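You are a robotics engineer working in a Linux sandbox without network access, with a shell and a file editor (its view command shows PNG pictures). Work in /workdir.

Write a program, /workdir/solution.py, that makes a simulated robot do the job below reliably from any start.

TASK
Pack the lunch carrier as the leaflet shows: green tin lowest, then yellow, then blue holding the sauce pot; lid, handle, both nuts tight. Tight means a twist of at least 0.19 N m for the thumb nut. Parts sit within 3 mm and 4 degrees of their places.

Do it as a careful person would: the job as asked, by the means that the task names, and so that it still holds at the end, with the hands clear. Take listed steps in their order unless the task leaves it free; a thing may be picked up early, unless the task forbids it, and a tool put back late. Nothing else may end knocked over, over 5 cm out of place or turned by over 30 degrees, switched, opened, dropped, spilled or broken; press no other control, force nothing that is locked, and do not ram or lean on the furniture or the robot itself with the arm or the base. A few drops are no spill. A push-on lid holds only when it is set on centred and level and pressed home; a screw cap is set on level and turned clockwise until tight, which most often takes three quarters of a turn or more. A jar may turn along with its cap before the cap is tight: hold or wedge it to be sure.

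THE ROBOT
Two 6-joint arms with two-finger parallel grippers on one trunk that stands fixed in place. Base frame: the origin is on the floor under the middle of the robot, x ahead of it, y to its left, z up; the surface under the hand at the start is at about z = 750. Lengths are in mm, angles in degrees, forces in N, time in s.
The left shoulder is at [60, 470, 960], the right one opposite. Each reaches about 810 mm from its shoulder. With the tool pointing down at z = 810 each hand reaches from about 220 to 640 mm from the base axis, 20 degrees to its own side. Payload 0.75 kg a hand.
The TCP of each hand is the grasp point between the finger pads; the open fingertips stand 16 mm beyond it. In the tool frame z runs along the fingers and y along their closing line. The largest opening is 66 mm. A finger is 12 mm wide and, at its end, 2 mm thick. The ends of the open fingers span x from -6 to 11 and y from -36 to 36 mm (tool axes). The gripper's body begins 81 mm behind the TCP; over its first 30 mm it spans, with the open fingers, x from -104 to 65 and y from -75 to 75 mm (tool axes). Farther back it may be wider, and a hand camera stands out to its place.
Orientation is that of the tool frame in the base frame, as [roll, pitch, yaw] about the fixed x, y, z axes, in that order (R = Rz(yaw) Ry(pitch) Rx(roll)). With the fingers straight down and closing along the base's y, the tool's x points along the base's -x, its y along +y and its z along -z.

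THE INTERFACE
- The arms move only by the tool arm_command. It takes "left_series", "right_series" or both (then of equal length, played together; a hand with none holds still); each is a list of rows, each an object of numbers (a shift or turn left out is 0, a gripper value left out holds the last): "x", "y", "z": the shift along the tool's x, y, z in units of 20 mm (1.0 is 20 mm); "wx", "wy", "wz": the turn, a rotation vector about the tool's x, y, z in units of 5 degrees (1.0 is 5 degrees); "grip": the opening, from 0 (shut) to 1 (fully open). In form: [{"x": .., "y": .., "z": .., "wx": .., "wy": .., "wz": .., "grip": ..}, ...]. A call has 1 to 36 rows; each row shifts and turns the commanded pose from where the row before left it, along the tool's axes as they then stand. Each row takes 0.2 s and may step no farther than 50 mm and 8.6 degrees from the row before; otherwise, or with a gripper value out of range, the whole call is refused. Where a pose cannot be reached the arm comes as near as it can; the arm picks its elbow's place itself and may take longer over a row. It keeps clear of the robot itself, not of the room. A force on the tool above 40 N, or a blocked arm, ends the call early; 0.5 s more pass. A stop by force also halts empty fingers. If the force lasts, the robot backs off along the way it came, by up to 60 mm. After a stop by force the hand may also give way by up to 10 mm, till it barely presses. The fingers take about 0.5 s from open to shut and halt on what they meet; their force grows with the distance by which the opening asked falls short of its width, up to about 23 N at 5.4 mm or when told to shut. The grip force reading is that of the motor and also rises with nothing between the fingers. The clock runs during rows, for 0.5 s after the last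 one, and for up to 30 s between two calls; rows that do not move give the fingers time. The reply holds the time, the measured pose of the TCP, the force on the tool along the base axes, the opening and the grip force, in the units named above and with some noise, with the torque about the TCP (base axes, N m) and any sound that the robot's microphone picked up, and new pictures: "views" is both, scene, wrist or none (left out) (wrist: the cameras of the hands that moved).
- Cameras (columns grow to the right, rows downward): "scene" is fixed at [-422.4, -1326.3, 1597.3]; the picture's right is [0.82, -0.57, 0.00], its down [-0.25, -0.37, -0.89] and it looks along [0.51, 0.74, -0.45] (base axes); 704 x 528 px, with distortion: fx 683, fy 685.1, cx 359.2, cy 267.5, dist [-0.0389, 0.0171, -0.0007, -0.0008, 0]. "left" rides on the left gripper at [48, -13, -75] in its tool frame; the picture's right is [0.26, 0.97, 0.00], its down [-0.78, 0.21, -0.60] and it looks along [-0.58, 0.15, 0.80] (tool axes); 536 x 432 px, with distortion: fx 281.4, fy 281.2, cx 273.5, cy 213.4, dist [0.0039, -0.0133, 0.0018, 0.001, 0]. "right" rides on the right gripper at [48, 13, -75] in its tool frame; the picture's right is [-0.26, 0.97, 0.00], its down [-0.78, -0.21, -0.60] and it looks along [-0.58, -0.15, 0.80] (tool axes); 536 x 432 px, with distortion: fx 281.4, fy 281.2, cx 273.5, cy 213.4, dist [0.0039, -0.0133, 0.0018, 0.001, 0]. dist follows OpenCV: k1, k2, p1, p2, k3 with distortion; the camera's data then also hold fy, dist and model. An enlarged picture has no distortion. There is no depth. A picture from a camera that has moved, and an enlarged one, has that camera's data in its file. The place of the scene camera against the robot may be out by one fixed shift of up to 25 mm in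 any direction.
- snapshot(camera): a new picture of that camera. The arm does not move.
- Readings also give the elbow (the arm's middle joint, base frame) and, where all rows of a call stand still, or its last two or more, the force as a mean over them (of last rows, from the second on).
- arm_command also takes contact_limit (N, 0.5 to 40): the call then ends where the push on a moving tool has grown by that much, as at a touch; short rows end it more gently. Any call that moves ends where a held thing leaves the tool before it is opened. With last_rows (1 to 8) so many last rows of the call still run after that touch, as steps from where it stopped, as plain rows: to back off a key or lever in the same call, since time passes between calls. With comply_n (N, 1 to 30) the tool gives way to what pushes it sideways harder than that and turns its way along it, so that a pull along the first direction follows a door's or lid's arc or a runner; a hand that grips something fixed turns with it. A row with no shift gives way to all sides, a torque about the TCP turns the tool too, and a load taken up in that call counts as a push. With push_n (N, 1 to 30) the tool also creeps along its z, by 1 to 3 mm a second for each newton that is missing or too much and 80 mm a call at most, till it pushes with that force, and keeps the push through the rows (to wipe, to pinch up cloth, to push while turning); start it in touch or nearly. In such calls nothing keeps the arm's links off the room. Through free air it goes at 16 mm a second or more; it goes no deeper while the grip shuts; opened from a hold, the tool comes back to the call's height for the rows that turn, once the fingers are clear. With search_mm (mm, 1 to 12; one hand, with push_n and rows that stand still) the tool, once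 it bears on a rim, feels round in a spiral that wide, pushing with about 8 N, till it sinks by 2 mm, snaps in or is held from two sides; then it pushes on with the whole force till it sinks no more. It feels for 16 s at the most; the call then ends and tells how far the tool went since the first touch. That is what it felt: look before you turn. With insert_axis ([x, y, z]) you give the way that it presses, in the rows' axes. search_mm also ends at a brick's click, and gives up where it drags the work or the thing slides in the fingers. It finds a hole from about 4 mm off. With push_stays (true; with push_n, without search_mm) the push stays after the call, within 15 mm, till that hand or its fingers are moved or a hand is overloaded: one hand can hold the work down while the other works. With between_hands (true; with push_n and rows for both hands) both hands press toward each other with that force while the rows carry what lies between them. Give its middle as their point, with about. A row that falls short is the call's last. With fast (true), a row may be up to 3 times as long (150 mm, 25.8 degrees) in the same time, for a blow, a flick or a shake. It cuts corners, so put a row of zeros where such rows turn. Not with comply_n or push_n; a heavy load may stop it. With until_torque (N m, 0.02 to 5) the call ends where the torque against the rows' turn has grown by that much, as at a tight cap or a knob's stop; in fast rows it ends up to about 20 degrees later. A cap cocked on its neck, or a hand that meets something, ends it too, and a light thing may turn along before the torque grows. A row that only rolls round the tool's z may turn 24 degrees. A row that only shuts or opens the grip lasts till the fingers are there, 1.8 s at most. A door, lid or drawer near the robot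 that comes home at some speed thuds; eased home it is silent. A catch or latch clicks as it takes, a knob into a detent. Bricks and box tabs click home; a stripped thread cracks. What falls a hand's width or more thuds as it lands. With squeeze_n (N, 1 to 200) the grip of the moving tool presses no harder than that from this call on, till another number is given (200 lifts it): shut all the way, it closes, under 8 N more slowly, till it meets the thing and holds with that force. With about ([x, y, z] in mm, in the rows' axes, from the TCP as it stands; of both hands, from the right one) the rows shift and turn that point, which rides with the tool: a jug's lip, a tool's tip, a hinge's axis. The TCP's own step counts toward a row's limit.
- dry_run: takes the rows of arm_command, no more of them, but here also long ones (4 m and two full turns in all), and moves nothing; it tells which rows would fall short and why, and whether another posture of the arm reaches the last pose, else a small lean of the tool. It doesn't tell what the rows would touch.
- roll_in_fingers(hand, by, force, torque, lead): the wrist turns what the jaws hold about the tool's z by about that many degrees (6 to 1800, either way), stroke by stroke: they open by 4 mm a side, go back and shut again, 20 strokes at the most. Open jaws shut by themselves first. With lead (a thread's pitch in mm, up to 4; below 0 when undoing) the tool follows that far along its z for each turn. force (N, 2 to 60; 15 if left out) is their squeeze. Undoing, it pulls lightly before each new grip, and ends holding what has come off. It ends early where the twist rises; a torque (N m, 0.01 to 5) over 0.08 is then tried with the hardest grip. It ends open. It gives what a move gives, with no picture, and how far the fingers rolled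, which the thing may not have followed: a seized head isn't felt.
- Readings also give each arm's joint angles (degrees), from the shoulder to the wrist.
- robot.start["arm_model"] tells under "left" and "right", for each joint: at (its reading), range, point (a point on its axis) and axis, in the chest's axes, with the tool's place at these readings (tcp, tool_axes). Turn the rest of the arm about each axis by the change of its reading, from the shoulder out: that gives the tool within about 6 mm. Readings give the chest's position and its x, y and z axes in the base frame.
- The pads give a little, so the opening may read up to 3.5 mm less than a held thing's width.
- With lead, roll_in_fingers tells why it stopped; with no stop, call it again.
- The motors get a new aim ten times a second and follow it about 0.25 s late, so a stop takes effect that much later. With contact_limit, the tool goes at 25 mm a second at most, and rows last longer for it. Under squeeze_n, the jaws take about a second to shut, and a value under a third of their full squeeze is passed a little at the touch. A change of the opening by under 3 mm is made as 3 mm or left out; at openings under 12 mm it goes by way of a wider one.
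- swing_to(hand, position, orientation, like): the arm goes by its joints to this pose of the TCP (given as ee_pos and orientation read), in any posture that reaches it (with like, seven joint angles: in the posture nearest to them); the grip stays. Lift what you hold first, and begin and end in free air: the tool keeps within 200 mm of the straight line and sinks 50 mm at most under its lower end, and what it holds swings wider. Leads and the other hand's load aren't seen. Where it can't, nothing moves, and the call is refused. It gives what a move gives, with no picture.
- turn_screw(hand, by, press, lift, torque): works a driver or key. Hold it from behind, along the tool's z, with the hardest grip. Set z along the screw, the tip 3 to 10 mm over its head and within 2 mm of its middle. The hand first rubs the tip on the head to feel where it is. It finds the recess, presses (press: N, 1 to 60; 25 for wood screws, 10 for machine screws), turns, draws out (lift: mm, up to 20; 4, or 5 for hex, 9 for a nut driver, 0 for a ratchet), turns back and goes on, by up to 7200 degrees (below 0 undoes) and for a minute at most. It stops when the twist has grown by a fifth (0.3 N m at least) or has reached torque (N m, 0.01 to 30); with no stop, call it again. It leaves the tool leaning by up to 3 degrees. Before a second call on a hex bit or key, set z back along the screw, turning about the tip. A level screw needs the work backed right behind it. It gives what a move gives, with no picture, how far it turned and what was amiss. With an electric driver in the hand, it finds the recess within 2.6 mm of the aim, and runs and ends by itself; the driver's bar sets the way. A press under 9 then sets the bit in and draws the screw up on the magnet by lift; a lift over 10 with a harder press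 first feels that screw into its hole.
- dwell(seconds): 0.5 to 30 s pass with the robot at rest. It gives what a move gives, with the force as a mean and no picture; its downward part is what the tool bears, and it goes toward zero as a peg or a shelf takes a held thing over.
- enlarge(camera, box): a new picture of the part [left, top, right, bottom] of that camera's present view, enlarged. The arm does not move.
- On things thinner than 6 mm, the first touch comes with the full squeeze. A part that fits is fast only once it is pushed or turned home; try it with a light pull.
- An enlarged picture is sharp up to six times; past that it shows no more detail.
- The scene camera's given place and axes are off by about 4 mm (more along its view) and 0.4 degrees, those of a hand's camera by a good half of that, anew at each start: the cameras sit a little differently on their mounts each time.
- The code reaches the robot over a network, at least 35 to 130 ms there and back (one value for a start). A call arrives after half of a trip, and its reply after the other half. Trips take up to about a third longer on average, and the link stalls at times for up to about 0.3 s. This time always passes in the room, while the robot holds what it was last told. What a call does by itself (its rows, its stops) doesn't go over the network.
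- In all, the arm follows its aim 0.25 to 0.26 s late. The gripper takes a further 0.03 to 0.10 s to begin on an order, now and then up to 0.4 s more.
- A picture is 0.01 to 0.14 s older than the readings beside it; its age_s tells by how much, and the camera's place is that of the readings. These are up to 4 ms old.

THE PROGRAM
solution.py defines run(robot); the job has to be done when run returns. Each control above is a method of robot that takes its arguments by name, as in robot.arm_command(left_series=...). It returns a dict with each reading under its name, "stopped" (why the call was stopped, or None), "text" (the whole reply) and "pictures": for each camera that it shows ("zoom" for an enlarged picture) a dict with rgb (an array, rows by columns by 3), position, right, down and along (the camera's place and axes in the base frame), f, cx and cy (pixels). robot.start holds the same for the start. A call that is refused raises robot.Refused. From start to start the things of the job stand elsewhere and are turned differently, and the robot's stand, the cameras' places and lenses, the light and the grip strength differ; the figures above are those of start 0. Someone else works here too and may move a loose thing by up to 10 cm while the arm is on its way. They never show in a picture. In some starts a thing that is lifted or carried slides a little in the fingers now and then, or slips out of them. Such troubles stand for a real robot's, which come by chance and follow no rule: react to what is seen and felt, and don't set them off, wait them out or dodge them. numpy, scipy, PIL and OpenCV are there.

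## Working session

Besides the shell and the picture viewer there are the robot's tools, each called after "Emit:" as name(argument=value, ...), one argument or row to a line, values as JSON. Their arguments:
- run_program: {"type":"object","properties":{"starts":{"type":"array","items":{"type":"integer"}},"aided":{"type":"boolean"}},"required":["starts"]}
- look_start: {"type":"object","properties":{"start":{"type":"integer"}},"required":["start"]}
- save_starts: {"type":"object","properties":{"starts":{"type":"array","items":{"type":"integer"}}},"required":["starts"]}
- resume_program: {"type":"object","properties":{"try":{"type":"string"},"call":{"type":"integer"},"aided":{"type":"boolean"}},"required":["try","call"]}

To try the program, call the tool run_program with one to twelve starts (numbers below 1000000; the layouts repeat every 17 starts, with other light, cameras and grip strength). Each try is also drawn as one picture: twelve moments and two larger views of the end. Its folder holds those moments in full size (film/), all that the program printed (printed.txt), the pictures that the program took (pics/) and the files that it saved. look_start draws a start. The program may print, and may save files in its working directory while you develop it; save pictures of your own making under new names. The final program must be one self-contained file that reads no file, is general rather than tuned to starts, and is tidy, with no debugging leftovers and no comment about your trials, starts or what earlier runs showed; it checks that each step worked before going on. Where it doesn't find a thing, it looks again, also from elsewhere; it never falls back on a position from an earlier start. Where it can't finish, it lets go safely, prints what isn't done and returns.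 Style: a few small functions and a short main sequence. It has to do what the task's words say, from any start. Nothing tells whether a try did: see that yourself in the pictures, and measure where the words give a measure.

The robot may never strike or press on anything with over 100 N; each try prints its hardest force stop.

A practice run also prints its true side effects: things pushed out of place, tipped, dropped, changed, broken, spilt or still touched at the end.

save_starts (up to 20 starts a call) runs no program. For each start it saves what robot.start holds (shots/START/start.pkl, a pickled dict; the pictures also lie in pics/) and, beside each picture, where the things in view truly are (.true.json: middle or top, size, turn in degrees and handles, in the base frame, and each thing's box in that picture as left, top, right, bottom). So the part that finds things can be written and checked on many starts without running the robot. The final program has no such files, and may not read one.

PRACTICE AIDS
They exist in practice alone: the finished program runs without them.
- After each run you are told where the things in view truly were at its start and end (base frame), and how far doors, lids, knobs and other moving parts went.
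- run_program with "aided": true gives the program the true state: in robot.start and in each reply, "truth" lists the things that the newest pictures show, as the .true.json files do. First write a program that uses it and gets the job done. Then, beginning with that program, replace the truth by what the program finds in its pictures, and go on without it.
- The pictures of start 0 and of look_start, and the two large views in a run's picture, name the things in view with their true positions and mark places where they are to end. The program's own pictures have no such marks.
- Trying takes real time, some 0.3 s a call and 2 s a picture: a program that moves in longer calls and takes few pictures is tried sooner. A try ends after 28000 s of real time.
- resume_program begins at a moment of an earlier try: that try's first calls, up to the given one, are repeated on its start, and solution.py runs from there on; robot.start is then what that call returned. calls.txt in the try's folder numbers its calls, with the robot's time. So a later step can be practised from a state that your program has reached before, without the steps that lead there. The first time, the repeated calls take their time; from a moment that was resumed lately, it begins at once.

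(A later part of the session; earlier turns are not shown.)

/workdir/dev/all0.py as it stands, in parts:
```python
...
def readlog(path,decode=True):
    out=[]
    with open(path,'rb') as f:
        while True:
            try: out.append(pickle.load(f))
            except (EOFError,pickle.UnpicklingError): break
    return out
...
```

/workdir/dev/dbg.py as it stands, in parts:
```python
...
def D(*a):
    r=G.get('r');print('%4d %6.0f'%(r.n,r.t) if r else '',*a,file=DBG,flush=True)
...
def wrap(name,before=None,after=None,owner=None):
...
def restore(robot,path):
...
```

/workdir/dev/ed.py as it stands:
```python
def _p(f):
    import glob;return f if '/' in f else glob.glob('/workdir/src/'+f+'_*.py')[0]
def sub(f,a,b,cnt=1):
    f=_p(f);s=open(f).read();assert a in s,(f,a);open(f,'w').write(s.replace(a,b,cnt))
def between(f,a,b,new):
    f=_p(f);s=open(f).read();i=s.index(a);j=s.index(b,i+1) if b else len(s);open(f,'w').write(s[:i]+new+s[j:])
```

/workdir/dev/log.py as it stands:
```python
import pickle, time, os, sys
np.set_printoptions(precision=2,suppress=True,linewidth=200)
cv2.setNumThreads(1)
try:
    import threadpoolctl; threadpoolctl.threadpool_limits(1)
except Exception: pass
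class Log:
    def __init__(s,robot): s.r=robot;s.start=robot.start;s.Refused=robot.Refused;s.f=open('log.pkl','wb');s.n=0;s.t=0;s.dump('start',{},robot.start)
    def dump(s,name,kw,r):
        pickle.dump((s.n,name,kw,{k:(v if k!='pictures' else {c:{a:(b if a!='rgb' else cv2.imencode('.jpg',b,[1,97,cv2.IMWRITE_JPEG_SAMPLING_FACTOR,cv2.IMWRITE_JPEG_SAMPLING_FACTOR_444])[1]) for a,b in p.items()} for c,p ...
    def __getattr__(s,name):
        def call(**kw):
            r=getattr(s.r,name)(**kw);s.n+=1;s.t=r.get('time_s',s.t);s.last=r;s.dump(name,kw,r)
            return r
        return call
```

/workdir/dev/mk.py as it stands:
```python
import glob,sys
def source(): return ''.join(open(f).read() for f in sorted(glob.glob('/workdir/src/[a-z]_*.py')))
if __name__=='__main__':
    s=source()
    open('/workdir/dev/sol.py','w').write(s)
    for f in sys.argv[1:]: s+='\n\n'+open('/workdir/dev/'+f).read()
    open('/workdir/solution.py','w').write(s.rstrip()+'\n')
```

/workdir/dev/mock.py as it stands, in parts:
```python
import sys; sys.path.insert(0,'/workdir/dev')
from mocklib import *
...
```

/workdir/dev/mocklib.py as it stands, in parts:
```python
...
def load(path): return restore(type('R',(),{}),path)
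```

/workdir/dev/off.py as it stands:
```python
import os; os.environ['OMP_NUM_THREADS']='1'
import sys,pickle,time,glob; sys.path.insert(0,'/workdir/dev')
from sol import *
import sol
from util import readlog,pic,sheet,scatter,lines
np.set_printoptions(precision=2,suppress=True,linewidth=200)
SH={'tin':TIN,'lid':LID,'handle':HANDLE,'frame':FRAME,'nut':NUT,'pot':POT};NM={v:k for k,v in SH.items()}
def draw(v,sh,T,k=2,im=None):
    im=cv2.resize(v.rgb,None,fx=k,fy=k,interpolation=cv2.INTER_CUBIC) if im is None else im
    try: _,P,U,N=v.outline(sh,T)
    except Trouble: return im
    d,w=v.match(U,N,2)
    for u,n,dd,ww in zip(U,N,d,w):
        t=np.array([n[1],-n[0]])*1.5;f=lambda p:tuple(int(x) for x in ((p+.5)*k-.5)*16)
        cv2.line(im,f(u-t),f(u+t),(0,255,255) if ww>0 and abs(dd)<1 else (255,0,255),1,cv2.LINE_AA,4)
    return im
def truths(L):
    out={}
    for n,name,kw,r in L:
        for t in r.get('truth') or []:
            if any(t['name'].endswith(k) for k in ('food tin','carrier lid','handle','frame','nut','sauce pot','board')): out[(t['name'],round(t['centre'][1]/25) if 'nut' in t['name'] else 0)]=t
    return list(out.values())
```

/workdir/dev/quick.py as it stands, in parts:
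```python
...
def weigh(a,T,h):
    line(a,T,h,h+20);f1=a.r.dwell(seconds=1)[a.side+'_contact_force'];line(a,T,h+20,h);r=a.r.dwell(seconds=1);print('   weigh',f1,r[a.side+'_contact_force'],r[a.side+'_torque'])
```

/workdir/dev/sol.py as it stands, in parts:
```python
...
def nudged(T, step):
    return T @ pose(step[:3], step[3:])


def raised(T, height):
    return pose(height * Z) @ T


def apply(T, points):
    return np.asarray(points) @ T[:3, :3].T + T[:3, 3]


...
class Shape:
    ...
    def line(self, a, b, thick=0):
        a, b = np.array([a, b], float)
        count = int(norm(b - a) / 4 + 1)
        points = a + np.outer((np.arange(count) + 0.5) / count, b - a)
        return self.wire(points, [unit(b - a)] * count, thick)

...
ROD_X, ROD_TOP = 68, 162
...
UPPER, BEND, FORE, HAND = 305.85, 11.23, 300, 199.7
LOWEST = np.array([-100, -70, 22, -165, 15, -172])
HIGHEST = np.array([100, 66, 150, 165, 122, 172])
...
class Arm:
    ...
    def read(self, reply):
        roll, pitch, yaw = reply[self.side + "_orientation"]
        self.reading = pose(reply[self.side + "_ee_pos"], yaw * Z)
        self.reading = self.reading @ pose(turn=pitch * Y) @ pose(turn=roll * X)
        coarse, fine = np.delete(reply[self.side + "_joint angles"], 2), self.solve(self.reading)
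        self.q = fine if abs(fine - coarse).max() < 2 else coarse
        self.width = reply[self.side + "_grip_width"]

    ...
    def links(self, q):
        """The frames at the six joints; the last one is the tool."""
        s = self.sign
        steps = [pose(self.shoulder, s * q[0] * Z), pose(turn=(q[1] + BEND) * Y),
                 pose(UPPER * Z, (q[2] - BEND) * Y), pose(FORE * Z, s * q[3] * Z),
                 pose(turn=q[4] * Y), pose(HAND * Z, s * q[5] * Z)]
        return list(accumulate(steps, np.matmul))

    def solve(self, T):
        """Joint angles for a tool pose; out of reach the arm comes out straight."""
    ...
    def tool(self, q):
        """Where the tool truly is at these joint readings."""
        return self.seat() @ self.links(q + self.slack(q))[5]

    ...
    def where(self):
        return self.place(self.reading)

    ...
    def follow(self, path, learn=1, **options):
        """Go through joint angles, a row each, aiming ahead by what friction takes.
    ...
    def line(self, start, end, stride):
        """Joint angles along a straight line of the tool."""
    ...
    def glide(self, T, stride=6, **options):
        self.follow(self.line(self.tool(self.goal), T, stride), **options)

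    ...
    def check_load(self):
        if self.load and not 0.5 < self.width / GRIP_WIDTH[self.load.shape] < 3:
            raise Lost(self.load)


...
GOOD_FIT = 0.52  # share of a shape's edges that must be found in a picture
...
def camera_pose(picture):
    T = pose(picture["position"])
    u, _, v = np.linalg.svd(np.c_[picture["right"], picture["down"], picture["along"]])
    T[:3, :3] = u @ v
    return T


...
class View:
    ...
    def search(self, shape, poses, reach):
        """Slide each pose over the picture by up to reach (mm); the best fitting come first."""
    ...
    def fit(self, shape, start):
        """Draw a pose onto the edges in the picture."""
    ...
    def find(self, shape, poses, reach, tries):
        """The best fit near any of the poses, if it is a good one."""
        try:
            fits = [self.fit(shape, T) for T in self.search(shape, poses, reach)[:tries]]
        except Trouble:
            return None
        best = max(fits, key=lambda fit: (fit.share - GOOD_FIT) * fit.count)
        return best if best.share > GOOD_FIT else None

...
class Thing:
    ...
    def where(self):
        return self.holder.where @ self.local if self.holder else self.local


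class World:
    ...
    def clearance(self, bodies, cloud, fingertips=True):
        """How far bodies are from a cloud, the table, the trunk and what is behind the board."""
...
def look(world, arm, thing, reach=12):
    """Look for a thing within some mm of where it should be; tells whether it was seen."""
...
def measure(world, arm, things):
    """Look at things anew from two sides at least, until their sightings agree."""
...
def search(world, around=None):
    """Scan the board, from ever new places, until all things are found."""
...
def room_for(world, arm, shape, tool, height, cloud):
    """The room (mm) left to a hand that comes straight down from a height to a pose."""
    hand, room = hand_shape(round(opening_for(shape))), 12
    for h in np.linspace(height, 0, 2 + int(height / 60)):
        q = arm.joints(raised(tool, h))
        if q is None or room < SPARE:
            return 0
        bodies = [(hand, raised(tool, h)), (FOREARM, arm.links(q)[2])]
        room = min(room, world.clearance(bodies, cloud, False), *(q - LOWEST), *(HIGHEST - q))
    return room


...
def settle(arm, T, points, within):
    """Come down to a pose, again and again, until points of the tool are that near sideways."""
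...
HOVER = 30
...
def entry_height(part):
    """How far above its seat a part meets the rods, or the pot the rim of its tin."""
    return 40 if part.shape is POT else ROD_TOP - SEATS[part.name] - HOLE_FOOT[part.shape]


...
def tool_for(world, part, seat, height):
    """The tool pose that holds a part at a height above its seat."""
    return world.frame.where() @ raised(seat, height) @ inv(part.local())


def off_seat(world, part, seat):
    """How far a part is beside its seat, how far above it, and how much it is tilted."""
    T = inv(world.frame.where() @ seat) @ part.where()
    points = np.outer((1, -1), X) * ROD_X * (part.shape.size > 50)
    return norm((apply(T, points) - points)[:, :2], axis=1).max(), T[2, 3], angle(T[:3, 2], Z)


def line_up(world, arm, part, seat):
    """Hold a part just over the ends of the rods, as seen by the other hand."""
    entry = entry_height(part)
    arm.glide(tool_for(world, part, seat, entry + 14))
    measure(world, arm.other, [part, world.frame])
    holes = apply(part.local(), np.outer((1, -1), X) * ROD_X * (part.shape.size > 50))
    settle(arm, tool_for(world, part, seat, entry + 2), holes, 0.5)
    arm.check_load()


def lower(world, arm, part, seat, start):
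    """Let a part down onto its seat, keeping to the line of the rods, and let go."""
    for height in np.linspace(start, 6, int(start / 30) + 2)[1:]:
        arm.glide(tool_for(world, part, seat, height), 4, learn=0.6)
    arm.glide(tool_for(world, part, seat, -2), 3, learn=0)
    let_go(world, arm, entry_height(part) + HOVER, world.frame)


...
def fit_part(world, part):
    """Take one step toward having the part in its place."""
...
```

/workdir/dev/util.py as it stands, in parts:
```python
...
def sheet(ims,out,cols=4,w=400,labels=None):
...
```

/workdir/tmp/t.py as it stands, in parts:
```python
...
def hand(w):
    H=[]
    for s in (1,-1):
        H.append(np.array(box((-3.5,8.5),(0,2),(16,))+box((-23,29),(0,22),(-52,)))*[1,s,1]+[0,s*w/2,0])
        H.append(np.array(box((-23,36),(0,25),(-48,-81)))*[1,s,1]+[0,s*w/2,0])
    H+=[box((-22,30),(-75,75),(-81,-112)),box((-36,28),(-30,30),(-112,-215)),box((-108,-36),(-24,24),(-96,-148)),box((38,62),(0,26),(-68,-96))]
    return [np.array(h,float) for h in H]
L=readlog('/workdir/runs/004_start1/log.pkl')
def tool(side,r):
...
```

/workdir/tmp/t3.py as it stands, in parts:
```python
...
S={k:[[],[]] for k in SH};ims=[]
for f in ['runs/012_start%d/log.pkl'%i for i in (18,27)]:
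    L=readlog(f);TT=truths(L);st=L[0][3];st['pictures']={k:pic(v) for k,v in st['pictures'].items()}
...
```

Emit:
run_program(
  starts=[9],
  aided=true,
)

```text
start 9: the program ran to its end; ended at 253 s after 104 calls; force stops 0; side effects: lc tin green is still touched; picture: runs/014_start9/film.png
truly, at the start (base frame, mm): carrier frame middle [430.0, -64.0, 839.0], turned -90.0 degrees; green food tin middle [435.0, 121.0, 779.0], turned -90.0 degrees; yellow food tin middle [351.0, -249.0, 779.0], turned -90.0 degrees; blue food tin middle [413.0, 310.0, 779.0], turned 33.0 degrees; red sauce pot middle [296.0, 61.0, 769.0], turned 35.0 degrees; carrier lid middle [460.0, -433.0, 768.0], turned 12.0 degrees; carrier handle middle [320.0, -59.0, 781.0], turned -90.0 degrees; thumb nut middle [436.0, -176.0, 765.0], turned -13.0 degrees; thumb nut middle [497.0, -248.0, 765.0], turned -66.0 degrees; long bamboo board middle [395.0, -64.0, 754.0], turned -90.0 degrees; rice crumb middle [562.0, -226.0, 753.0], turned -90.0 degrees; rice crumb middle [590.0, -202.0, 753.0], turned -20.0 degrees; lunch leaflet middle [613.0, -35.0, 874.0], turned -90.0 degrees; rice crumb middle [622.0, -214.0, 753.0], turned -170.0 degrees; dirty spoon middle [730.0, -311.0, 766.0], turned 1.0 degrees; swirl plate middle [710.0, -342.0, 761.0], turned -90.0 degrees
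truly, at the end (base frame, mm): carrier frame middle [403.0, -36.0, 839.0], turned -53.0 degrees; green food tin middle [406.0, -36.0, 923.0], turned -47.0 degrees; yellow food tin middle [351.0, -249.0, 779.0], turned -90.0 degrees; blue food tin middle [413.0, 310.0, 779.0], turned 33.0 degrees; red sauce pot middle [296.0, 61.0, 769.0], turned 35.0 degrees; carrier lid middle [460.0, -433.0, 768.0], turned 12.0 degrees; carrier handle middle [320.0, -59.0, 781.0], turned -90.0 degrees; thumb nut middle [436.0, -176.0, 765.0], turned -13.0 degrees; thumb nut middle [497.0, -248.0, 765.0], turned -66.0 degrees; lunch leaflet middle [613.0, -35.0, 874.0], turned -90.0 degrees; long bamboo board middle [395.0, -64.0, 754.0], turned -90.0 degrees; rice crumb middle [557.0, -182.0, 753.0], turned 120.0 degrees; rice crumb middle [590.0, -202.0, 753.0], turned -20.0 degrees; rice crumb middle [562.0, -226.0, 753.0], turned -90.0 degrees; rice crumb middle [622.0, -214.0, 753.0], turned -170.0 degrees; flower mug middle [784.0, 114.0, 798.0], turned 73.0 degrees
^^^^^^^^^^^^^^^^^^^^
  File "solution.py", line 1442, in g
    try: r=f(*a,**k)
           ~^^^^^^^^
  File "solution.py", line 1351, in line_up
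    settle(arm, tool_for(world, part, seat, entry + 2), holes, 0.5)
    ~~~~~~^^^^^^^^^^^^^^^^^^^^^^^^^^^^^^^^^^^^^^^^^^^^^^^^^^^^^^^^^
  File "solution.py", line 1442, in g
    try: r=f(*a,**k)
           ~^^^^^^^^
  File "solution.py", line 1200, in settle
    path = arm.line(arm.tool(arm.goal), start, 16)
  File "solution.py", line 453, in line
    raise Trouble(f"out of the {self.side} arm's reach")
<run_path>.Trouble: out of the left arm's reach
```

```bash
cd /workdir && cut -c1-150 runs/014_start9/dbg.txt | sed -n '/SURVEYED/,$p' | head -90
```

```text
  72    186 SURVEYED board [394.  -60.  758.    0.    0.    0.7] 
   [-0.7 -0.3 -0.   1.6  0.2  1.7  0.  -0.1 -0.  -0.2  0.2  0.1 -2.5  2.7  1.4  0.1  0.7  0.2 -1.  -0.7  4.5 -0.1 -0.2 -0.1] 
   [ 1.1  0.2  0.6 -3.4 -0.2 -2.8  0.  -0.2 -0.5  0.4  0.5 -0.2  2.5  2.8  1.9 -0.2 -0.1  0.3  1.3  2.5 -1.  -0.2  0.1  0. ]
  72    186 == checkpoint fit_part green tin cpu 23 unknowns 210
  72    186 PICK frame right lean 0 [-67.  -2. 133.] -> [410. -28. 758.   0.   0. 121.]
  74    194   saw frame r 0.76/255 n 7 flat [429.8 -60.9 758. ] err [-0.2  3.1  0. ] yaw 0.6 tilt 0.0/0 z [758.0, 920.0]
  77    198  settled in 1 [[0.2, -0.1, 0.3]]
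  80    203  held 5.8
  83    210  let go 5.8
  87    215   saw frame r 0.60/247 n 1  [402.8 -33.5 759.6] err [1.5 3.6 1.6] yaw -0.1 tilt 1.4/0 z [758.0, 920.0]
  87    215 == checkpoint fit_part green tin cpu 24 unknowns 240
  87    215 PICK green tin left lean 15 [ -0. -51.  43.] -> [403. -33. 765.   1.   2. 127.]
  90    226   saw green tin l 0.79/104 n 5 flat [433.  124.9 758.1] err [-2.   3.9  0.4] yaw 0.7 tilt 0.0/0 z [758.0, 801.0]
  93    231  settled in 1 [[-0.8, -0.0, -0.3]]
  96    236  held 3.2
  97    240 == checkpoint slide_on green tin cpu 25 unknowns 252
 100    245   saw green tin r 0.63/279 n 1  [405.8 -31.7 899.9] err [-0.4  4.9  0.1] yaw 1.7 tilt 1.7/2 z [897.0, 945.0]
 101    245   saw frame r 0.69/321 n 1 flat [401.9 -33.3 758. ] err [-1.1  2.7  0. ] yaw -0.3 tilt 0.0/0 z [758.0, 920.0]
 103    253   saw green tin r 0.66/277 n 2  [405.8 -33.2 901.5] err [-0.3  3.5 -0.2] yaw 0.7 tilt 2.0/2 z [898.0, 948.0]
 104    253   saw frame r 0.67/285 n 2 flat [402.4 -33.4 758. ] err [-0.6  2.6 -0. ] yaw -0.5 tilt 0.0/0 z [758.0, 920.0]
 104    253 !! settle out of the left arm's reach
 104    253 Traceback (most recent call last):
  File "solution.py", line 1490, in run
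    if fresh: return _run(robot)
                     ~~~~^^^^^^^
  File "solution.py", line 1396, in run
    fit_part(world, part)
    ~~~~~~~~^^^^^^^^^^^^^
  File "solution.py", line 1442, in g
    try: r=f(*a,**k)
           ~^^^^^^^^
  File "solution.py", line 1387, in fit_part
    slide_on(world, hold.arm, part, seat)
    ~~~~~~~~^^^^^^^^^^^^^^^^^^^^^^^^^^^^^
  File "solution.py", line 1442, in g
    try: r=f(*a,**k)
           ~^^^^^^^^
  File "solution.py", line 1367, in slide_on
    line_up(world, arm, part, seat)
    ~~~~~~~^^^^^^^^^^^^^^^^^^^^^^^^
  File "solution.py", line 1442, in g
    try: r=f(*a,**k)
           ~^^^^^^^^
  File "solution.py", line 1351, in line_up
    settle(arm, tool_for(world, part, seat, entry + 2), holes, 0.5)
    ~~~~~~^^^^^^^^^^^^^^^^^^^^^^^^^^^^^^^^^^^^^^^^^^^^^^^^^^^^^^^^^
  File "solution.py", line 1442, in g
    try: r=f(*a,**k)
           ~^^^^^^^^
  File "solution.py", line 1200, in settle
    path = arm.line(arm.tool(arm.goal), start, 16)
  File "solution.py", line 453, in line
    raise Trouble(f"out of the {self.side} arm's reach")
<run_path>.Trouble: out of the left arm's reach

 104    253 END cpu 27
```

```bash
cd /workdir && cat > dev/fits.py <<'EOF'
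# contact sheet of fit pictures: fits.py RUN n n n...   (or film frames with f-prefix)
import sys,glob,cv2; sys.path.insert(0,'/workdir/dev')
from util import sheet
d=glob.glob('/workdir/runs/'+sys.argv[1].replace(':','_start'))[0];fs=[]
for n in sys.argv[2:]:
    fs+=sorted(glob.glob(f'{d}/film/*'))[int(n[1:]):][:1] if n[0]=='f' else glob.glob(f'{d}/fits/{int(n):04d}*')
c=2 if len(fs) in (2,4) else min(3,len(fs))
sheet([cv2.imread(f)[...,::-1] for f in fs],'/workdir/tmp/s.png',c,536 if len(fs)<5 else 440,[f.split('/')[-1] for f in fs])
EOF
python dev/fits.py 014:9 87 90 100 101 103 104
```

```text
(no output)
```

View /workdir/tmp/s.png

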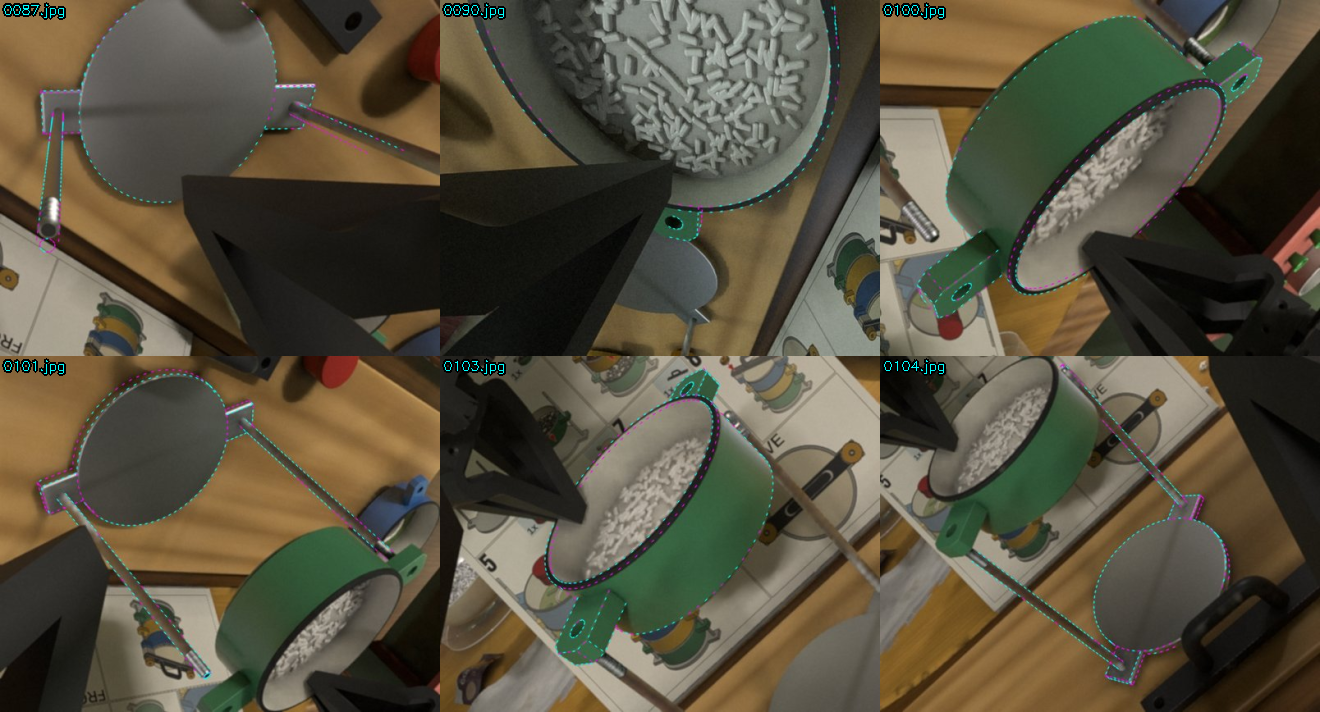

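```bash
cd /workdir && cat > tmp/e.py <<'EOF'
import sys; sys.path.insert(0,'/workdir/dev')
from ed import *
sub('i','''        room = min(room, world.clearance(bodies, cloud, False), *(q - LOWEST), *(HIGHEST - q))
''','''        stretch = (UPPER + FORE) * (1 - np.cos(np.radians(q[2] - BEND) / 2)) / 3
        room = min(room, stretch, world.clearance(bodies, cloud, False), *q - LOWEST, *HIGHEST - q)
''')
sub('d','[-100, -70, 22,','[-100, -70, 20,')
sub('e','''            fits = [self.fit(shape, T) for T in self.search(shape, poses, reach)[:tries]]
        except Trouble:
            return None
        best = max(fits, key=lambda fit: (fit.share - GOOD_FIT) * fit.count)
''','''            fits = [self.fit(shape, T) for T in self.search(shape, poses, reach)[:tries]]
            best = max(*fits, self.fit(shape, max(fits, key=merit).T), key=merit)
        except Trouble:
            return None
''')
sub('e','''if it is a good one."""
''','''if it is a good one."""
        def merit(fit):
            return (fit.share - 0.4) * fit.count

''')
between('k','def line_up(','def lower(','''def line_up(world, arm, part, seat):
    """Hold a part just over the ends of the rods, as seen by the other hand."""
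    entry = entry_height(part)
    arm.glide(tool_for(world, part, seat, entry + HOVER - 5))
    measure(world, arm.other, [part, world.frame])
    holes = apply(part.local(), np.outer((1, -1), X) * ROD_X * (part.shape.size > 50))
    for height, within in ((7, 1.2), (2.5, 0.5)):
        settle(arm, tool_for(world, part, seat, entry + height), holes, within)
        look(world, arm.other, part)
        off_seat(world, part, seat)
    arm.check_load()


''')
EOF
python tmp/e.py && python dev/mk.py log.py dbg.py && cat > dev/resume.py <<'EOF'
w=restore(robot,'/workdir/runs/014_start9/cp_87.pkl')
for part in w.parts[:3]:
    for _ in range(6):
        if part.holder is not w.frame: fit_part(w,part)
EOF
```

```text
(no output)
```

Emit:
resume_program(
  try="014_start9",
  call=87,
  aided=true,
)

```text
start 9: the program ran to its end; ended at 279 s after 28 calls; force stops 0; side effects: lc tin green is still touched; picture: runs/015_start9/film.png
truly, at the start (base frame, mm): carrier frame middle [430.0, -64.0, 839.0], turned -90.0 degrees; green food tin middle [435.0, 121.0, 779.0], turned -90.0 degrees; yellow food tin middle [351.0, -249.0, 779.0], turned -90.0 degrees; blue food tin middle [413.0, 310.0, 779.0], turned 33.0 degrees; red sauce pot middle [296.0, 61.0, 769.0], turned 35.0 degrees; carrier lid middle [460.0, -433.0, 768.0], turned 12.0 degrees; carrier handle middle [320.0, -59.0, 781.0], turned -90.0 degrees; thumb nut middle [436.0, -176.0, 765.0], turned -13.0 degrees; thumb nut middle [497.0, -248.0, 765.0], turned -66.0 degrees; long bamboo board middle [395.0, -64.0, 754.0], turned -90.0 degrees; rice crumb middle [562.0, -226.0, 753.0], turned -90.0 degrees; rice crumb middle [590.0, -202.0, 753.0], turned -20.0 degrees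; lunch leaflet middle [613.0, -35.0, 874.0], turned -90.0 degrees; rice crumb middle [622.0, -214.0, 753.0], turned -170.0 degrees; dirty spoon middle [730.0, -311.0, 766.0], turned 1.0 degrees; swirl plate middle [710.0, -342.0, 761.0], turned -90.0 degrees
truly, at the end (base frame, mm): carrier frame middle [403.0, -36.0, 839.0], turned -53.0 degrees; green food tin middle [404.0, -38.0, 924.0], turned 126.0 degrees; yellow food tin middle [351.0, -249.0, 779.0], turned -90.0 degrees; blue food tin middle [413.0, 310.0, 779.0], turned 33.0 degrees; red sauce pot middle [296.0, 61.0, 769.0], turned 35.0 degrees; carrier lid middle [460.0, -433.0, 768.0], turned 12.0 degrees; carrier handle middle [320.0, -59.0, 781.0], turned -90.0 degrees; thumb nut middle [436.0, -176.0, 765.0], turned -13.0 degrees; thumb nut middle [497.0, -248.0, 765.0], turned -66.0 degrees; lunch leaflet middle [613.0, -35.0, 874.0], turned -90.0 degrees; long bamboo board middle [395.0, -64.0, 754.0], turned -90.0 degrees; rice crumb middle [590.0, -202.0, 753.0], turned -20.0 degrees; rice crumb middle [562.0, -226.0, 753.0], turned -90.0 degrees; rice crumb middle [622.0, -214.0, 753.0], turned -170.0 degrees; dirty teaspoon middle [763.0, -196.0, 790.0], turned -104.0 degrees; flower mug middle [784.0, 114.0, 798.0], turned 73.0 degrees

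    line_up(world, arm, part, seat)
    ~~~~~~~^^^^^^^^^^^^^^^^^^^^^^^^
  File "solution.py", line 1449, in g
    try: r=f(*a,**k)
           ~^^^^^^^^
  File "solution.py", line 1356, in line_up
    settle(arm, tool_for(world, part, seat, entry + height), holes, within)
    ~~~~~~^^^^^^^^^^^^^^^^^^^^^^^^^^^^^^^^^^^^^^^^^^^^^^^^^^^^^^^^^^^^^^^^^
  File "solution.py", line 1449, in g
    try: r=f(*a,**k)
           ~^^^^^^^^
  File "solution.py", line 1210, in settle
    raise Trouble(f"the {arm.side} hand does not get to its place")
<run_path>.Trouble: the left hand does not get to its place
```

```bash
cd /workdir && cut -c1-150 runs/015_*/dbg.txt | grep -v '^ *File\|\^\^\|try: r=' | head -90
```

```text
  87      0 == checkpoint fit_part green tin cpu 1 unknowns 108
  87      0 PICK green tin left lean 44 [31. 41. 39.] -> [403. -33. 765.  -1.   1. -53.]
  90    226   saw green tin l 0.79/195 n 5 flat [433.1 125.  758.6] err [-2.1  3.9  0.9] yaw 0.8 tilt 0.4/0 z [758.0, 801.0]
  93    231  settled in 1 [[0.5, -0.0, 0.0]]
  96    235  held 3.7
  98    245 == checkpoint slide_on green tin cpu 1 unknowns 120
 101    251   saw green tin r 0.67/268 n 1  [405.5 -36.3 905.1] err [-0.6  3.3  0.3] yaw 0.2 tilt 4.4/4 z [898.0, 955.0]
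 102    251   saw frame r 0.76/320 n 1 flat [401.8 -33.5 758. ] err [-1.2  2.5  0. ] yaw -1.0 tilt 0.0/0 z [758.0, 920.0]
 104    257   saw green tin r 0.56/262 n 2  [405.2 -36.6 904.1] err [0.2 3.  0.3] yaw 0.3 tilt 4.2/4 z [897.0, 954.0]
 105    257   saw frame r 0.68/260 n 2 flat [402.6 -33.6 758. ] err [-0.4  2.4 -0. ] yaw -0.8 tilt 0.0/0 z [758.0, 920.0]
 115    279 !! settle the left hand does not get to its place
 115    279 Traceback (most recent call last):
    exec(open('/workdir/dev/resume.py').read(),globals(),{'robot':robot})
    slide_on(world, hold.arm, part, seat)
    line_up(world, arm, part, seat)
    settle(arm, tool_for(world, part, seat, entry + height), holes, within)
    raise Trouble(f"the {arm.side} hand does not get to its place")
<run_path>.Trouble: the left hand does not get to its place

 115    279 END cpu 3
```

```bash
cd /workdir && cat >> dev/dbg.py <<'EOF'
MOV=open('mov.txt','w')
def follow_after(r,a,path,**k): print(G['r'].n,a.side[0],len(path),'goal',a.goal.round(1),'miss',(a.q-a.goal).round(2),'bias',a.bias.round(2),'way',a.way.astype(int),'tcp',(a.where()-a.tool(a.goal))[:3,3].round(1),file=MOV,flush=True)
wrap('follow',None,follow_after,Arm)
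EOF
cat > dev/qs.py <<'EOF'
import sys; sys.path.insert(0,'/workdir/dev')
from off import *
L=readlog(glob.glob('/workdir/runs/'+sys.argv[1].replace(':','_start'))[0]+'/log.pkl');w=World(type('R',(),{'start':pickle.load(open('/workdir/shots/0/start.pkl','rb'))}))
a=w.arms[sys.argv[2]=='r']
for n,name,kw,r in L:
    if int(sys.argv[3])<=n<=int(sys.argv[4]) and name!='enlarge':
        a.read(r);print(n,name,list(kw)[0][0],round(r['time_s']),a.q,a.reading[:3,3],'w',a.width,r[a.side+'_contact_force'],r[a.side+'_torque'],r['stopped'] or '')
EOF
python dev/qs.py 015:9 l 93 115
```

```text
93 arm_command l 231 [ 61.38  44.24  86.32 -47.38  71.76 -51.24] [395.1 147.2 800.1] w 23.0 [-3.8, 5.0, 2.6] [0.12, 0.04, 0.14] 
94 arm_command l 232 [ 61.35  44.26  86.15 -47.44  71.75 -51.28] [395.9 146.5 800.6] w 4.6 [-3.2, 4.7, 3.3] [-0.01, 0.1, -0.02] 
95 arm_command l 234 [ 61.34  41.51  87.2  -46.49  73.3  -53.86] [392.7 150.5 818.9] w 4.4 [4.2, -6.5, -6.1] [-0.08, 0.09, -0.15] 
96 arm_command l 235 [ 61.61  38.25  86.37 -46.08  76.25 -55.6 ] [393.1 147.6 850.6] w 3.7 [0.1, 0.6, -6.0] [-0.08, 0.06, -0.14] 
97 arm_command l 243 [ 41.48  46.24  43.72  38.49  68.62 112.77] [455.9 -34.5 979.2] w 3.0 [-8.4, 7.9, -4.0] [0.08, 0.03, -0.15] 
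98 arm_command l 245 [ 41.47  46.81  46.07  39.22  66.   110.94] [458.  -35.7 961.6] w 2.5 [0.7, -1.4, -0.4] [0.15, -0.02, -0.14] 
99 arm_command l 246 [ 41.72  46.72  48.08  39.36  64.71 110.67] [455.2 -35.7 950.9] w 2.5 [2.3, -2.5, -0.4] [0.16, -0.04, -0.14] 
100 arm_command r 251 [ 41.75  46.81  48.21  39.46  64.65 110.6 ] [454.6 -36.  949.4] w 2.5 [1.7, -0.5, -1.0] [0.15, -0.05, -0.04] 
103 arm_command r 257 [ 41.79  46.87  48.2   39.38  64.65 110.71] [454.4 -36.1 948.6] w 2.5 [0.0, 0.3, -0.9] [0.09, -0.09, -0.04] 
106 arm_command l 260 [ 42.9   48.3   43.23  34.8   69.03 114.74] [449.7 -37.4 952.1] w 2.3 [1.8, -1.2, 0.8] [0.2, -0.03, -0.07] 
107 arm_command l 262 [ 42.97  49.72  42.05  34.32  69.42 115.39] [451.1 -38.3 942.8] w 2.3 [1.7, -1.4, 0.3] [0.17, -0.02, -0.08] 
108 arm_command l 264 [ 42.96  50.08  40.82  34.25  70.12 115.7 ] [451.8 -39.2 945.8] w 2.5 [2.5, -1.8, -0.4] [0.17, -0.02, -0.13] 
109 arm_command l 266 [ 42.82  50.17  42.47  34.54  69.24 114.97] [451.5 -37.1 935.7] w 2.5 [5.8, -5.6, -0.1] [0.14, -0.06, -0.15] 
110 arm_command l 268 [ 42.71  50.08  42.02  34.87  69.63 114.97] [451.7 -37.3 939.8] w 2.5 [6.8, -6.4, -1.4] [0.18, -0.02, -0.09] 
111 arm_command l 271 [ 42.72  50.15  41.55  34.22  69.77 115.42] [453.4 -36.7 940.7] w 2.5 [4.5, -4.3, -2.1] [0.16, -0.03, -0.1] 
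112 arm_command l 273 [ 42.71  50.06  42.61  34.51  69.37 115.19] [451.9 -35.8 935.9] w 2.5 [10.6, -9.1, -1.6] [0.13, -0.08, -0.06] 
113 arm_command l 275 [ 42.72  50.02  41.6   34.61  69.71 115.24] [452.8 -37.5 942.5] w 2.5 [5.2, -4.8, -1.0] [0.16, -0.04, -0.08] 
114 arm_command l 277 [ 42.83  50.11  41.97  34.51  69.63 115.44] [451.4 -37.5 939.1] w 2.5 [8.7, -8.2, -1.0] [0.15, -0.04, -0.14] 
115 arm_command l 279 [ 42.82  49.96  40.75  34.46  70.08 115.7 ] [452.9 -38.9 948.1] w 2.5 [6.4, -5.2, -0.3] [0.16, -0.05, -0.11] 
```

```bash
cd /workdir && python dev/mk.py log.py dbg.py && cat > dev/resume.py <<'EOF'
w=restore(robot,'/workdir/runs/015_start9/cp_98.pkl');a=w.arms[0]
T=raised(a.tool(a.goal),15)
def watch(n):
    out=[]
    for i in range(n):
        p=robot.r.enlarge(camera='left',box=[0,0,100,80])['pictures']['zoom'];R=camera_pose(p)@inv(a.mount)
        out.append(np.r_[a.solve(R)-a.goal,(R-a.links(a.goal)[5])[:3,3]])
    D('\n',np.array(out).T.round(1))
globals().update(a=a,robot=robot)
for k in range(8):
    start=raised(T,15);path = a.line(a.tool(a.goal), start, 16)
    a.follow(path + path[-1:] + a.line(start, T, 3.1), learn=1 if k==0 else 0)
    if k in (3,7): watch(16)
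EOF
```

```text
(no output)
```

Emit:
resume_program(
  try="015_start9",
  call=98,
  aided=true,
)

```text
start 9: the program ran to its end; ended at 265 s after 40 calls; force stops 0; side effects: lc tin green is still touched; picture: runs/016_start9/film.png
truly, at the start (base frame, mm): carrier frame middle [430.0, -64.0, 839.0], turned -90.0 degrees; green food tin middle [435.0, 121.0, 779.0], turned -90.0 degrees; yellow food tin middle [351.0, -249.0, 779.0], turned -90.0 degrees; blue food tin middle [413.0, 310.0, 779.0], turned 33.0 degrees; red sauce pot middle [296.0, 61.0, 769.0], turned 35.0 degrees; carrier lid middle [460.0, -433.0, 768.0], turned 12.0 degrees; carrier handle middle [320.0, -59.0, 781.0], turned -90.0 degrees; thumb nut middle [436.0, -176.0, 765.0], turned -13.0 degrees; thumb nut middle [497.0, -248.0, 765.0], turned -66.0 degrees; long bamboo board middle [395.0, -64.0, 754.0], turned -90.0 degrees; rice crumb middle [562.0, -226.0, 753.0], turned -90.0 degrees; rice crumb middle [590.0, -202.0, 753.0], turned -20.0 degrees; lunch leaflet middle [613.0, -35.0, 874.0], turned -90.0 degrees; rice crumb middle [622.0, -214.0, 753.0], turned -170.0 degrees; dirty spoon middle [730.0, -311.0, 766.0], turned 1.0 degrees; swirl plate middle [710.0, -342.0, 761.0], turned -90.0 degrees
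truly, at the end (base frame, mm): carrier frame middle [403.0, -36.0, 839.0], turned -53.0 degrees; green food tin middle [405.0, -34.0, 951.0], turned 123.0 degrees; yellow food tin middle [351.0, -249.0, 779.0], turned -90.0 degrees; blue food tin middle [413.0, 310.0, 779.0], turned 33.0 degrees; red sauce pot middle [296.0, 61.0, 769.0], turned 35.0 degrees; carrier lid middle [460.0, -433.0, 768.0], turned 12.0 degrees; carrier handle middle [320.0, -59.0, 781.0], turned -90.0 degrees; thumb nut middle [436.0, -176.0, 765.0], turned -13.0 degrees; thumb nut middle [497.0, -248.0, 765.0], turned -66.0 degrees; lunch leaflet middle [613.0, -35.0, 874.0], turned -90.0 degrees; long bamboo board middle [395.0, -64.0, 754.0], turned -90.0 degrees; rice crumb middle [557.0, -182.0, 753.0], turned 120.0 degrees; rice crumb middle [590.0, -202.0, 753.0], turned -20.0 degrees; rice crumb middle [562.0, -226.0, 753.0], turned -90.0 degrees; rice crumb middle [550.0, -248.0, 753.0], turned 50.0 degrees; rice crumb middle [622.0, -214.0, 753.0], turned -170.0 degrees
```

```bash
cd /workdir && cat runs/016_*/dbg.txt runs/016_*/mov.txt
```

```text
 102    254 
 [[  0.1   0.1   0.1   0.1   0.1   0.1   0.1   0.1   0.1   0.1   0.1   0.1   0.1   0.1   0.1   0.1]
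 [  0.5   0.5   0.5   0.5   0.5   0.5   0.5   0.5   0.5   0.5   0.4   0.4   0.4   0.4   0.4   0.4]
 [  1.2   1.2   1.2   1.2   1.2   1.2   1.2   1.2   1.2   1.2   1.2   1.2   1.2   1.2   1.2   1.2]
 [  0.3   0.3   0.3   0.3   0.3   0.3   0.3   0.3   0.3   0.3   0.3   0.3   0.3   0.3   0.3   0.3]
 [ -0.5  -0.5  -0.5  -0.5  -0.5  -0.5  -0.5  -0.5  -0.5  -0.5  -0.5  -0.5  -0.5  -0.5  -0.5  -0.5]
 [ -0.2  -0.2  -0.2  -0.1  -0.1  -0.1  -0.1  -0.1  -0.1  -0.1  -0.2  -0.2  -0.2  -0.2  -0.2  -0.2]
 [ -2.1  -2.2  -2.2  -2.2  -2.2  -2.2  -2.2  -2.2  -2.2  -2.2  -2.2  -2.2  -2.2  -2.2  -2.2  -2.2]
 [  0.2   0.2   0.2   0.2   0.2   0.2   0.2   0.2   0.2   0.2   0.3   0.3   0.3   0.3   0.3   0.3]
 [-11.7 -11.7 -11.7 -11.7 -11.7 -11.7 -11.7 -11.7 -11.7 -11.7 -11.7 -11.7 -11.7 -11.7 -11.7 -11.7]]
 106    264 
 [[ 0.2  0.2  0.2  0.2  0.2  0.2  0.2  0.2  0.2  0.2  0.2  0.2  0.2  0.2  0.2  0.2]
 [ 0.3  0.3  0.3  0.3  0.3  0.3  0.3  0.3  0.3  0.3  0.3  0.3  0.3  0.3  0.3  0.3]
 [ 0.9  0.9  0.9  0.9  0.9  0.9  0.9  0.9  0.9  0.9  0.9  0.9  0.9  0.9  1.   1. ]
 [ 0.2  0.2  0.2  0.2  0.2  0.2  0.2  0.2  0.2  0.2  0.2  0.2  0.2  0.2  0.2  0.2]
 [-0.3 -0.3 -0.3 -0.3 -0.3 -0.3 -0.3 -0.3 -0.3 -0.3 -0.3 -0.3 -0.3 -0.3 -0.3 -0.3]
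 [-0.1 -0.1 -0.1 -0.1 -0.1 -0.1 -0.1 -0.1 -0.1 -0.1 -0.1 -0.1 -0.1 -0.1 -0.1 -0.1]
 [-2.7 -2.7 -2.7 -2.7 -2.7 -2.7 -2.7 -2.7 -2.7 -2.7 -2.7 -2.7 -2.7 -2.7 -2.7 -2.7]
 [-0.4 -0.4 -0.4 -0.4 -0.4 -0.4 -0.4 -0.4 -0.4 -0.4 -0.4 -0.4 -0.4 -0.4 -0.3 -0.3]
 [-8.4 -8.4 -8.4 -8.4 -8.4 -8.4 -8.4 -8.4 -8.4 -8.4 -8.4 -8.4 -8.4 -8.4 -8.4 -8.4]]
 106    264 END cpu 1
99 l 8 goal [ 41.8  46.   45.   38.7  67.2 113. ] miss [-0.07  0.77  0.21 -0.44  0.18  0.08] bias [ 0.28 -1.84  0.56  0.26 -0.69  0.26] way [-1  1  1  1 -1 -1] tcp [  0.4   1.7 -10.9]
100 l 7 goal [ 41.8  46.   45.   38.7  67.2 113. ] miss [ 0.    0.64  0.35  0.26 -0.37 -0.14] bias [ 0.28 -1.84  0.56  0.26 -0.69  0.26] way [-1  1  1  1 -1 -1] tcp [ 0.1 -0.6 -8.4]
101 l 7 goal [ 41.8  46.   45.   38.7  67.2 113. ] miss [-0.01  0.61  0.96  0.34 -0.47 -0.3 ] bias [ 0.28 -1.84  0.56  0.26 -0.69  0.26] way [-1  1  1  1 -1 -1] tcp [ -0.9   0.2 -11.8]
102 l 7 goal [ 41.8  46.   45.   38.7  67.2 113. ] miss [-0.02  0.44  1.16  0.36 -0.49 -0.33] bias [ 0.28 -1.84  0.56  0.26 -0.69  0.26] way [-1  1  1  1 -1 -1] tcp [ -1.2   0.6 -11.2]
103 l 7 goal [ 41.8  46.   45.   38.7  67.2 113. ] miss [ 0.1   0.54  0.73  0.15 -0.48  0.03] bias [ 0.28 -1.84  0.56  0.26 -0.69  0.26] way [-1  1  1  1 -1 -1] tcp [ -1.   -0.5 -10. ]
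104 l 7 goal [ 41.8  46.   45.   38.7  67.2 113. ] miss [ 0.07  0.37  0.42  0.19 -0.26  0.06] bias [ 0.28 -1.84  0.56  0.26 -0.69  0.26] way [-1  1  1  1 -1 -1] tcp [-0.9 -0.6 -6.1]
105 l 7 goal [ 41.8  46.   45.   38.7  67.2 113. ] miss [ 0.05  0.39  0.43  0.27 -0.12 -0.08] bias [ 0.28 -1.84  0.56  0.26 -0.69  0.26] way [-1  1  1  1 -1 -1] tcp [-1.3 -0.4 -6.4]
106 l 7 goal [ 41.8  46.   45.   38.7  67.2 113. ] miss [ 0.04  0.34  0.87  0.31 -0.32 -0.18] bias [ 0.28 -1.84  0.56  0.26 -0.69  0.26] way [-1  1  1  1 -1 -1] tcp [-1.6  0.1 -8.4]
```

```bash
cd /workdir && cat > tmp/t5.py <<'EOF'
import sys; sys.path.insert(0,'/workdir/dev')
from off import *
L=readlog('runs/014_start9/log.pkl')[:88]+readlog('runs/015_start9/log.pkl')[1:12]+readlog('runs/016_start9/log.pkl')[1:]
st=L[0][3];w=World(type('R',(),{'start':st}));a=w.arms[0];aim=a.reading
for n,name,kw,r in L:
    if 'left_series' in kw:
        for row in kw['left_series']: aim=nudged(aim,np.array([row.get(k,0) for k in ("x", "y", "z", "wx", "wy", "wz")])*[20,20,20,5,5,5])
        a.read(r);Ls=np.array(a.links(a.q));ax=Ls[range(6),:3,[2,1,1,2,1,2]]*np.array([a.sign,1,1,a.sign,1,a.sign])[:,None]
        F,M=np.array(r['left_contact_force']),np.array(r['left_torque'])
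        tau=(ax*(M+np.cross((a.reading[:3,3]-Ls[:,:3,3])/1000,F))).sum(1)
        print(n,len(kw['left_series']),'%.1f'%r['time_s'],a.q-a.solve(aim),tau)
print(r['text'][:100]); print([x for x in L if x[1]=='arm_command'][-1][3]['text'][:900])
EOF
python tmp/t5.py
```

```text
1 22 5.0 [-1.45  0.91 -0.19  1.66  0.42 -1.23] [ 0.38  0.13 -1.59  0.19 -1.01 -0.01]
3 25 12.9 [-0.58  1.24  0.2   0.98  1.07 -1.48] [-0.68  0.39 -1.05  0.21 -0.71 -0.03]
10 26 21.7 [-0.57 -1.14  1.    0.54 -0.28 -0.69] [ 0.12  1.03  2.32 -0.22  1.37 -0.  ]
17 21 29.2 [-1.17  1.02 -0.15  1.73 -0.18 -1.06] [-0.01  0.04 -1.49  0.05 -1.19  0.01]
37 31 72.1 [-0.27 -0.49  0.08  0.73 -0.24  0.07] [-1.35  0.29  1.9   0.24  1.61  0.01]
39 36 80.8 [-0.05  1.08 -0.19 -0.2   0.61 -0.45] [-0.95  0.64 -1.48  0.39 -1.16 -0.04]
40 36 88.5 [ 0.06 -0.66 -0.21  0.12  0.23  0.49] [-0.24 -1.15 -0.92  0.16  0.34 -0.  ]
41 3 89.7 [ 0.13 -0.6  -0.17  0.32  0.23  0.45] [-0.35 -1.24 -1.06  0.19  0.39 -0.02]
43 36 98.1 [-0.   -0.92  0.57  0.15  0.14 -0.12] [-1.62  0.1   1.75  0.23  1.81  0.06]
46 36 106.6 [-0.36  0.41 -0.29 -0.04 -0.17  0.61] [ 1.13  0.66 -0.8  -0.24 -0.59  0.07]
47 7 108.6 [-0.31  0.36  0.12 -0.95 -0.15  1.29] [ 1.2   1.03 -0.74 -0.25 -0.73  0.05]
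50 28 115.6 [-0.09 -0.23  0.55  1.74  0.81 -1.65] [ 0.32  0.14  1.81 -0.28  0.88 -0.01]
53 30 122.8 [-1.59  0.91  1.12  1.73 -0.84 -1.67] [-0.09  1.28  1.31 -0.03  0.05 -0.01]
89 22 225.8 [-0.14 -0.96  0.54  0.46 -0.41 -0.05] [-0.56  0.2   1.46  0.52  0.85  0.06]
91 1 227.0 [-0.08 -0.87  0.49  0.17 -0.31  0.09] [-0.98 -0.08  1.19  0.17  0.85 -0.01]
92 5 228.6 [ 0.02 -0.97 -0.07  0.33 -0.14 -0.28] [-0.41 -1.02 -0.34 -0.27  0.46  0.05]
93 8 230.8 [-0.02 -0.87  0.36  0.32 -0.01 -0.19] [-0.59 -0.04  1.69  0.48  1.43  0.01]
94 1 231.8 [-0.05 -0.85  0.19  0.26 -0.03 -0.23] [-0.52 -0.53  1.29  0.29  1.22 -0.06]
95 6 233.6 [-0.12  1.36  0.33  0.25 -0.85 -0.18] [ 0.97  1.57 -1.35 -0.09 -2.02 -0.11]
96 6 235.3 [ 0.    1.38  0.93  0.3  -0.54 -0.05] [-0.09  2.66  1.36  0.67 -0.55 -0.08]
97 36 243.2 [-0.11 -0.19  0.15  0.47  0.89 -0.89] [ 1.26  2.38  3.24 -0.55  2.51 -0.08]
98 4 244.6 [-0.12  0.17 -1.06  0.02  0.74 -0.14] [ 0.34  0.34  0.   -0.09 -0.07 -0.1 ]
99 9 247.0 [-0.18  0.94 -0.86 -0.41  0.91 -0.06] [-0.97  0.37 -0.82 -0.22 -1.13 -0.06]
100 8 249.2 [-0.18  1.58 -0.51 -0.15  0.54 -0.2 ] [-1.13  0.48 -1.24 -0.19 -1.66 -0.07]
101 8 251.4 [-0.19  1.55  0.1  -0.07  0.44 -0.36] [-0.98  1.15 -1.25 -0.2  -2.   -0.1 ]
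102 8 253.6 [-0.2   1.39  0.3  -0.06  0.43 -0.39] [-1.28  1.15 -1.29 -0.26 -2.08 -0.09]
103 8 257.2 [-0.09  1.49 -0.13 -0.26  0.43 -0.03] [-1.32  0.27 -1.55 -0.15 -1.87 -0.1 ]
104 8 259.4 [-0.11  1.31 -0.44 -0.22  0.65  0.  ] [-0.69  1.69  0.18 -0.45 -0.77 -0.1 ]
105 8 261.6 [-0.13  1.34 -0.43 -0.14  0.79 -0.14] [-0.57  0.19 -1.48 -0.01 -1.71 -0.09]
106 8 263.8 [-0.14  1.28  0.01 -0.11  0.6  -0.24] [-1.    0.37 -1.32 -0.12 -1.68 -0.09]
time_s: 263.8
left_ee_pos: [452.8, -37.0, 967.0]
left_orientation: [-179.6, -43.2, -100.2]
left_cont
time_s: 263.8
left_ee_pos: [452.8, -37.0, 967.0]
left_orientation: [-179.6, -43.2, -100.2]
left_contact_force: [7.2, -6.5, -0.4]
left_torque: [0.12, -0.04, -0.1]
left_grip_width: 3.9
left_gripper_force: 19.7
left_joint angles: [41.9, 46.4, 0.0, 45.8, 39.0, 66.9, 112.7]
left_elbow: [251.8, 297.9, 1124.1]
right_ee_pos: [412.6, -441.2, 1096.2]
right_orientation: [179.7, 19.0, -175.4]
right_contact_force: [1.5, -0.1, 0.6]
right_torque: [0.01, 0.02, -0.01]
right_grip_width: 65.8
right_gripper_force: 0.0
right_joint angles: [4.4, -13.2, 0.0, 99.5, 0.4, 74.7, -0.3]
right_elbow: [49.0, -471.1, 1266.0]
left joints allow a turn about the tool's z of: [280.0, -60.0]
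chest position: [-0.0, -0.2, 960.1]
chest axes: [[1.0, 0.0, 0.0], [0.0, 1.0, 0.0], [0.0, 0.0, 1.0]]
```

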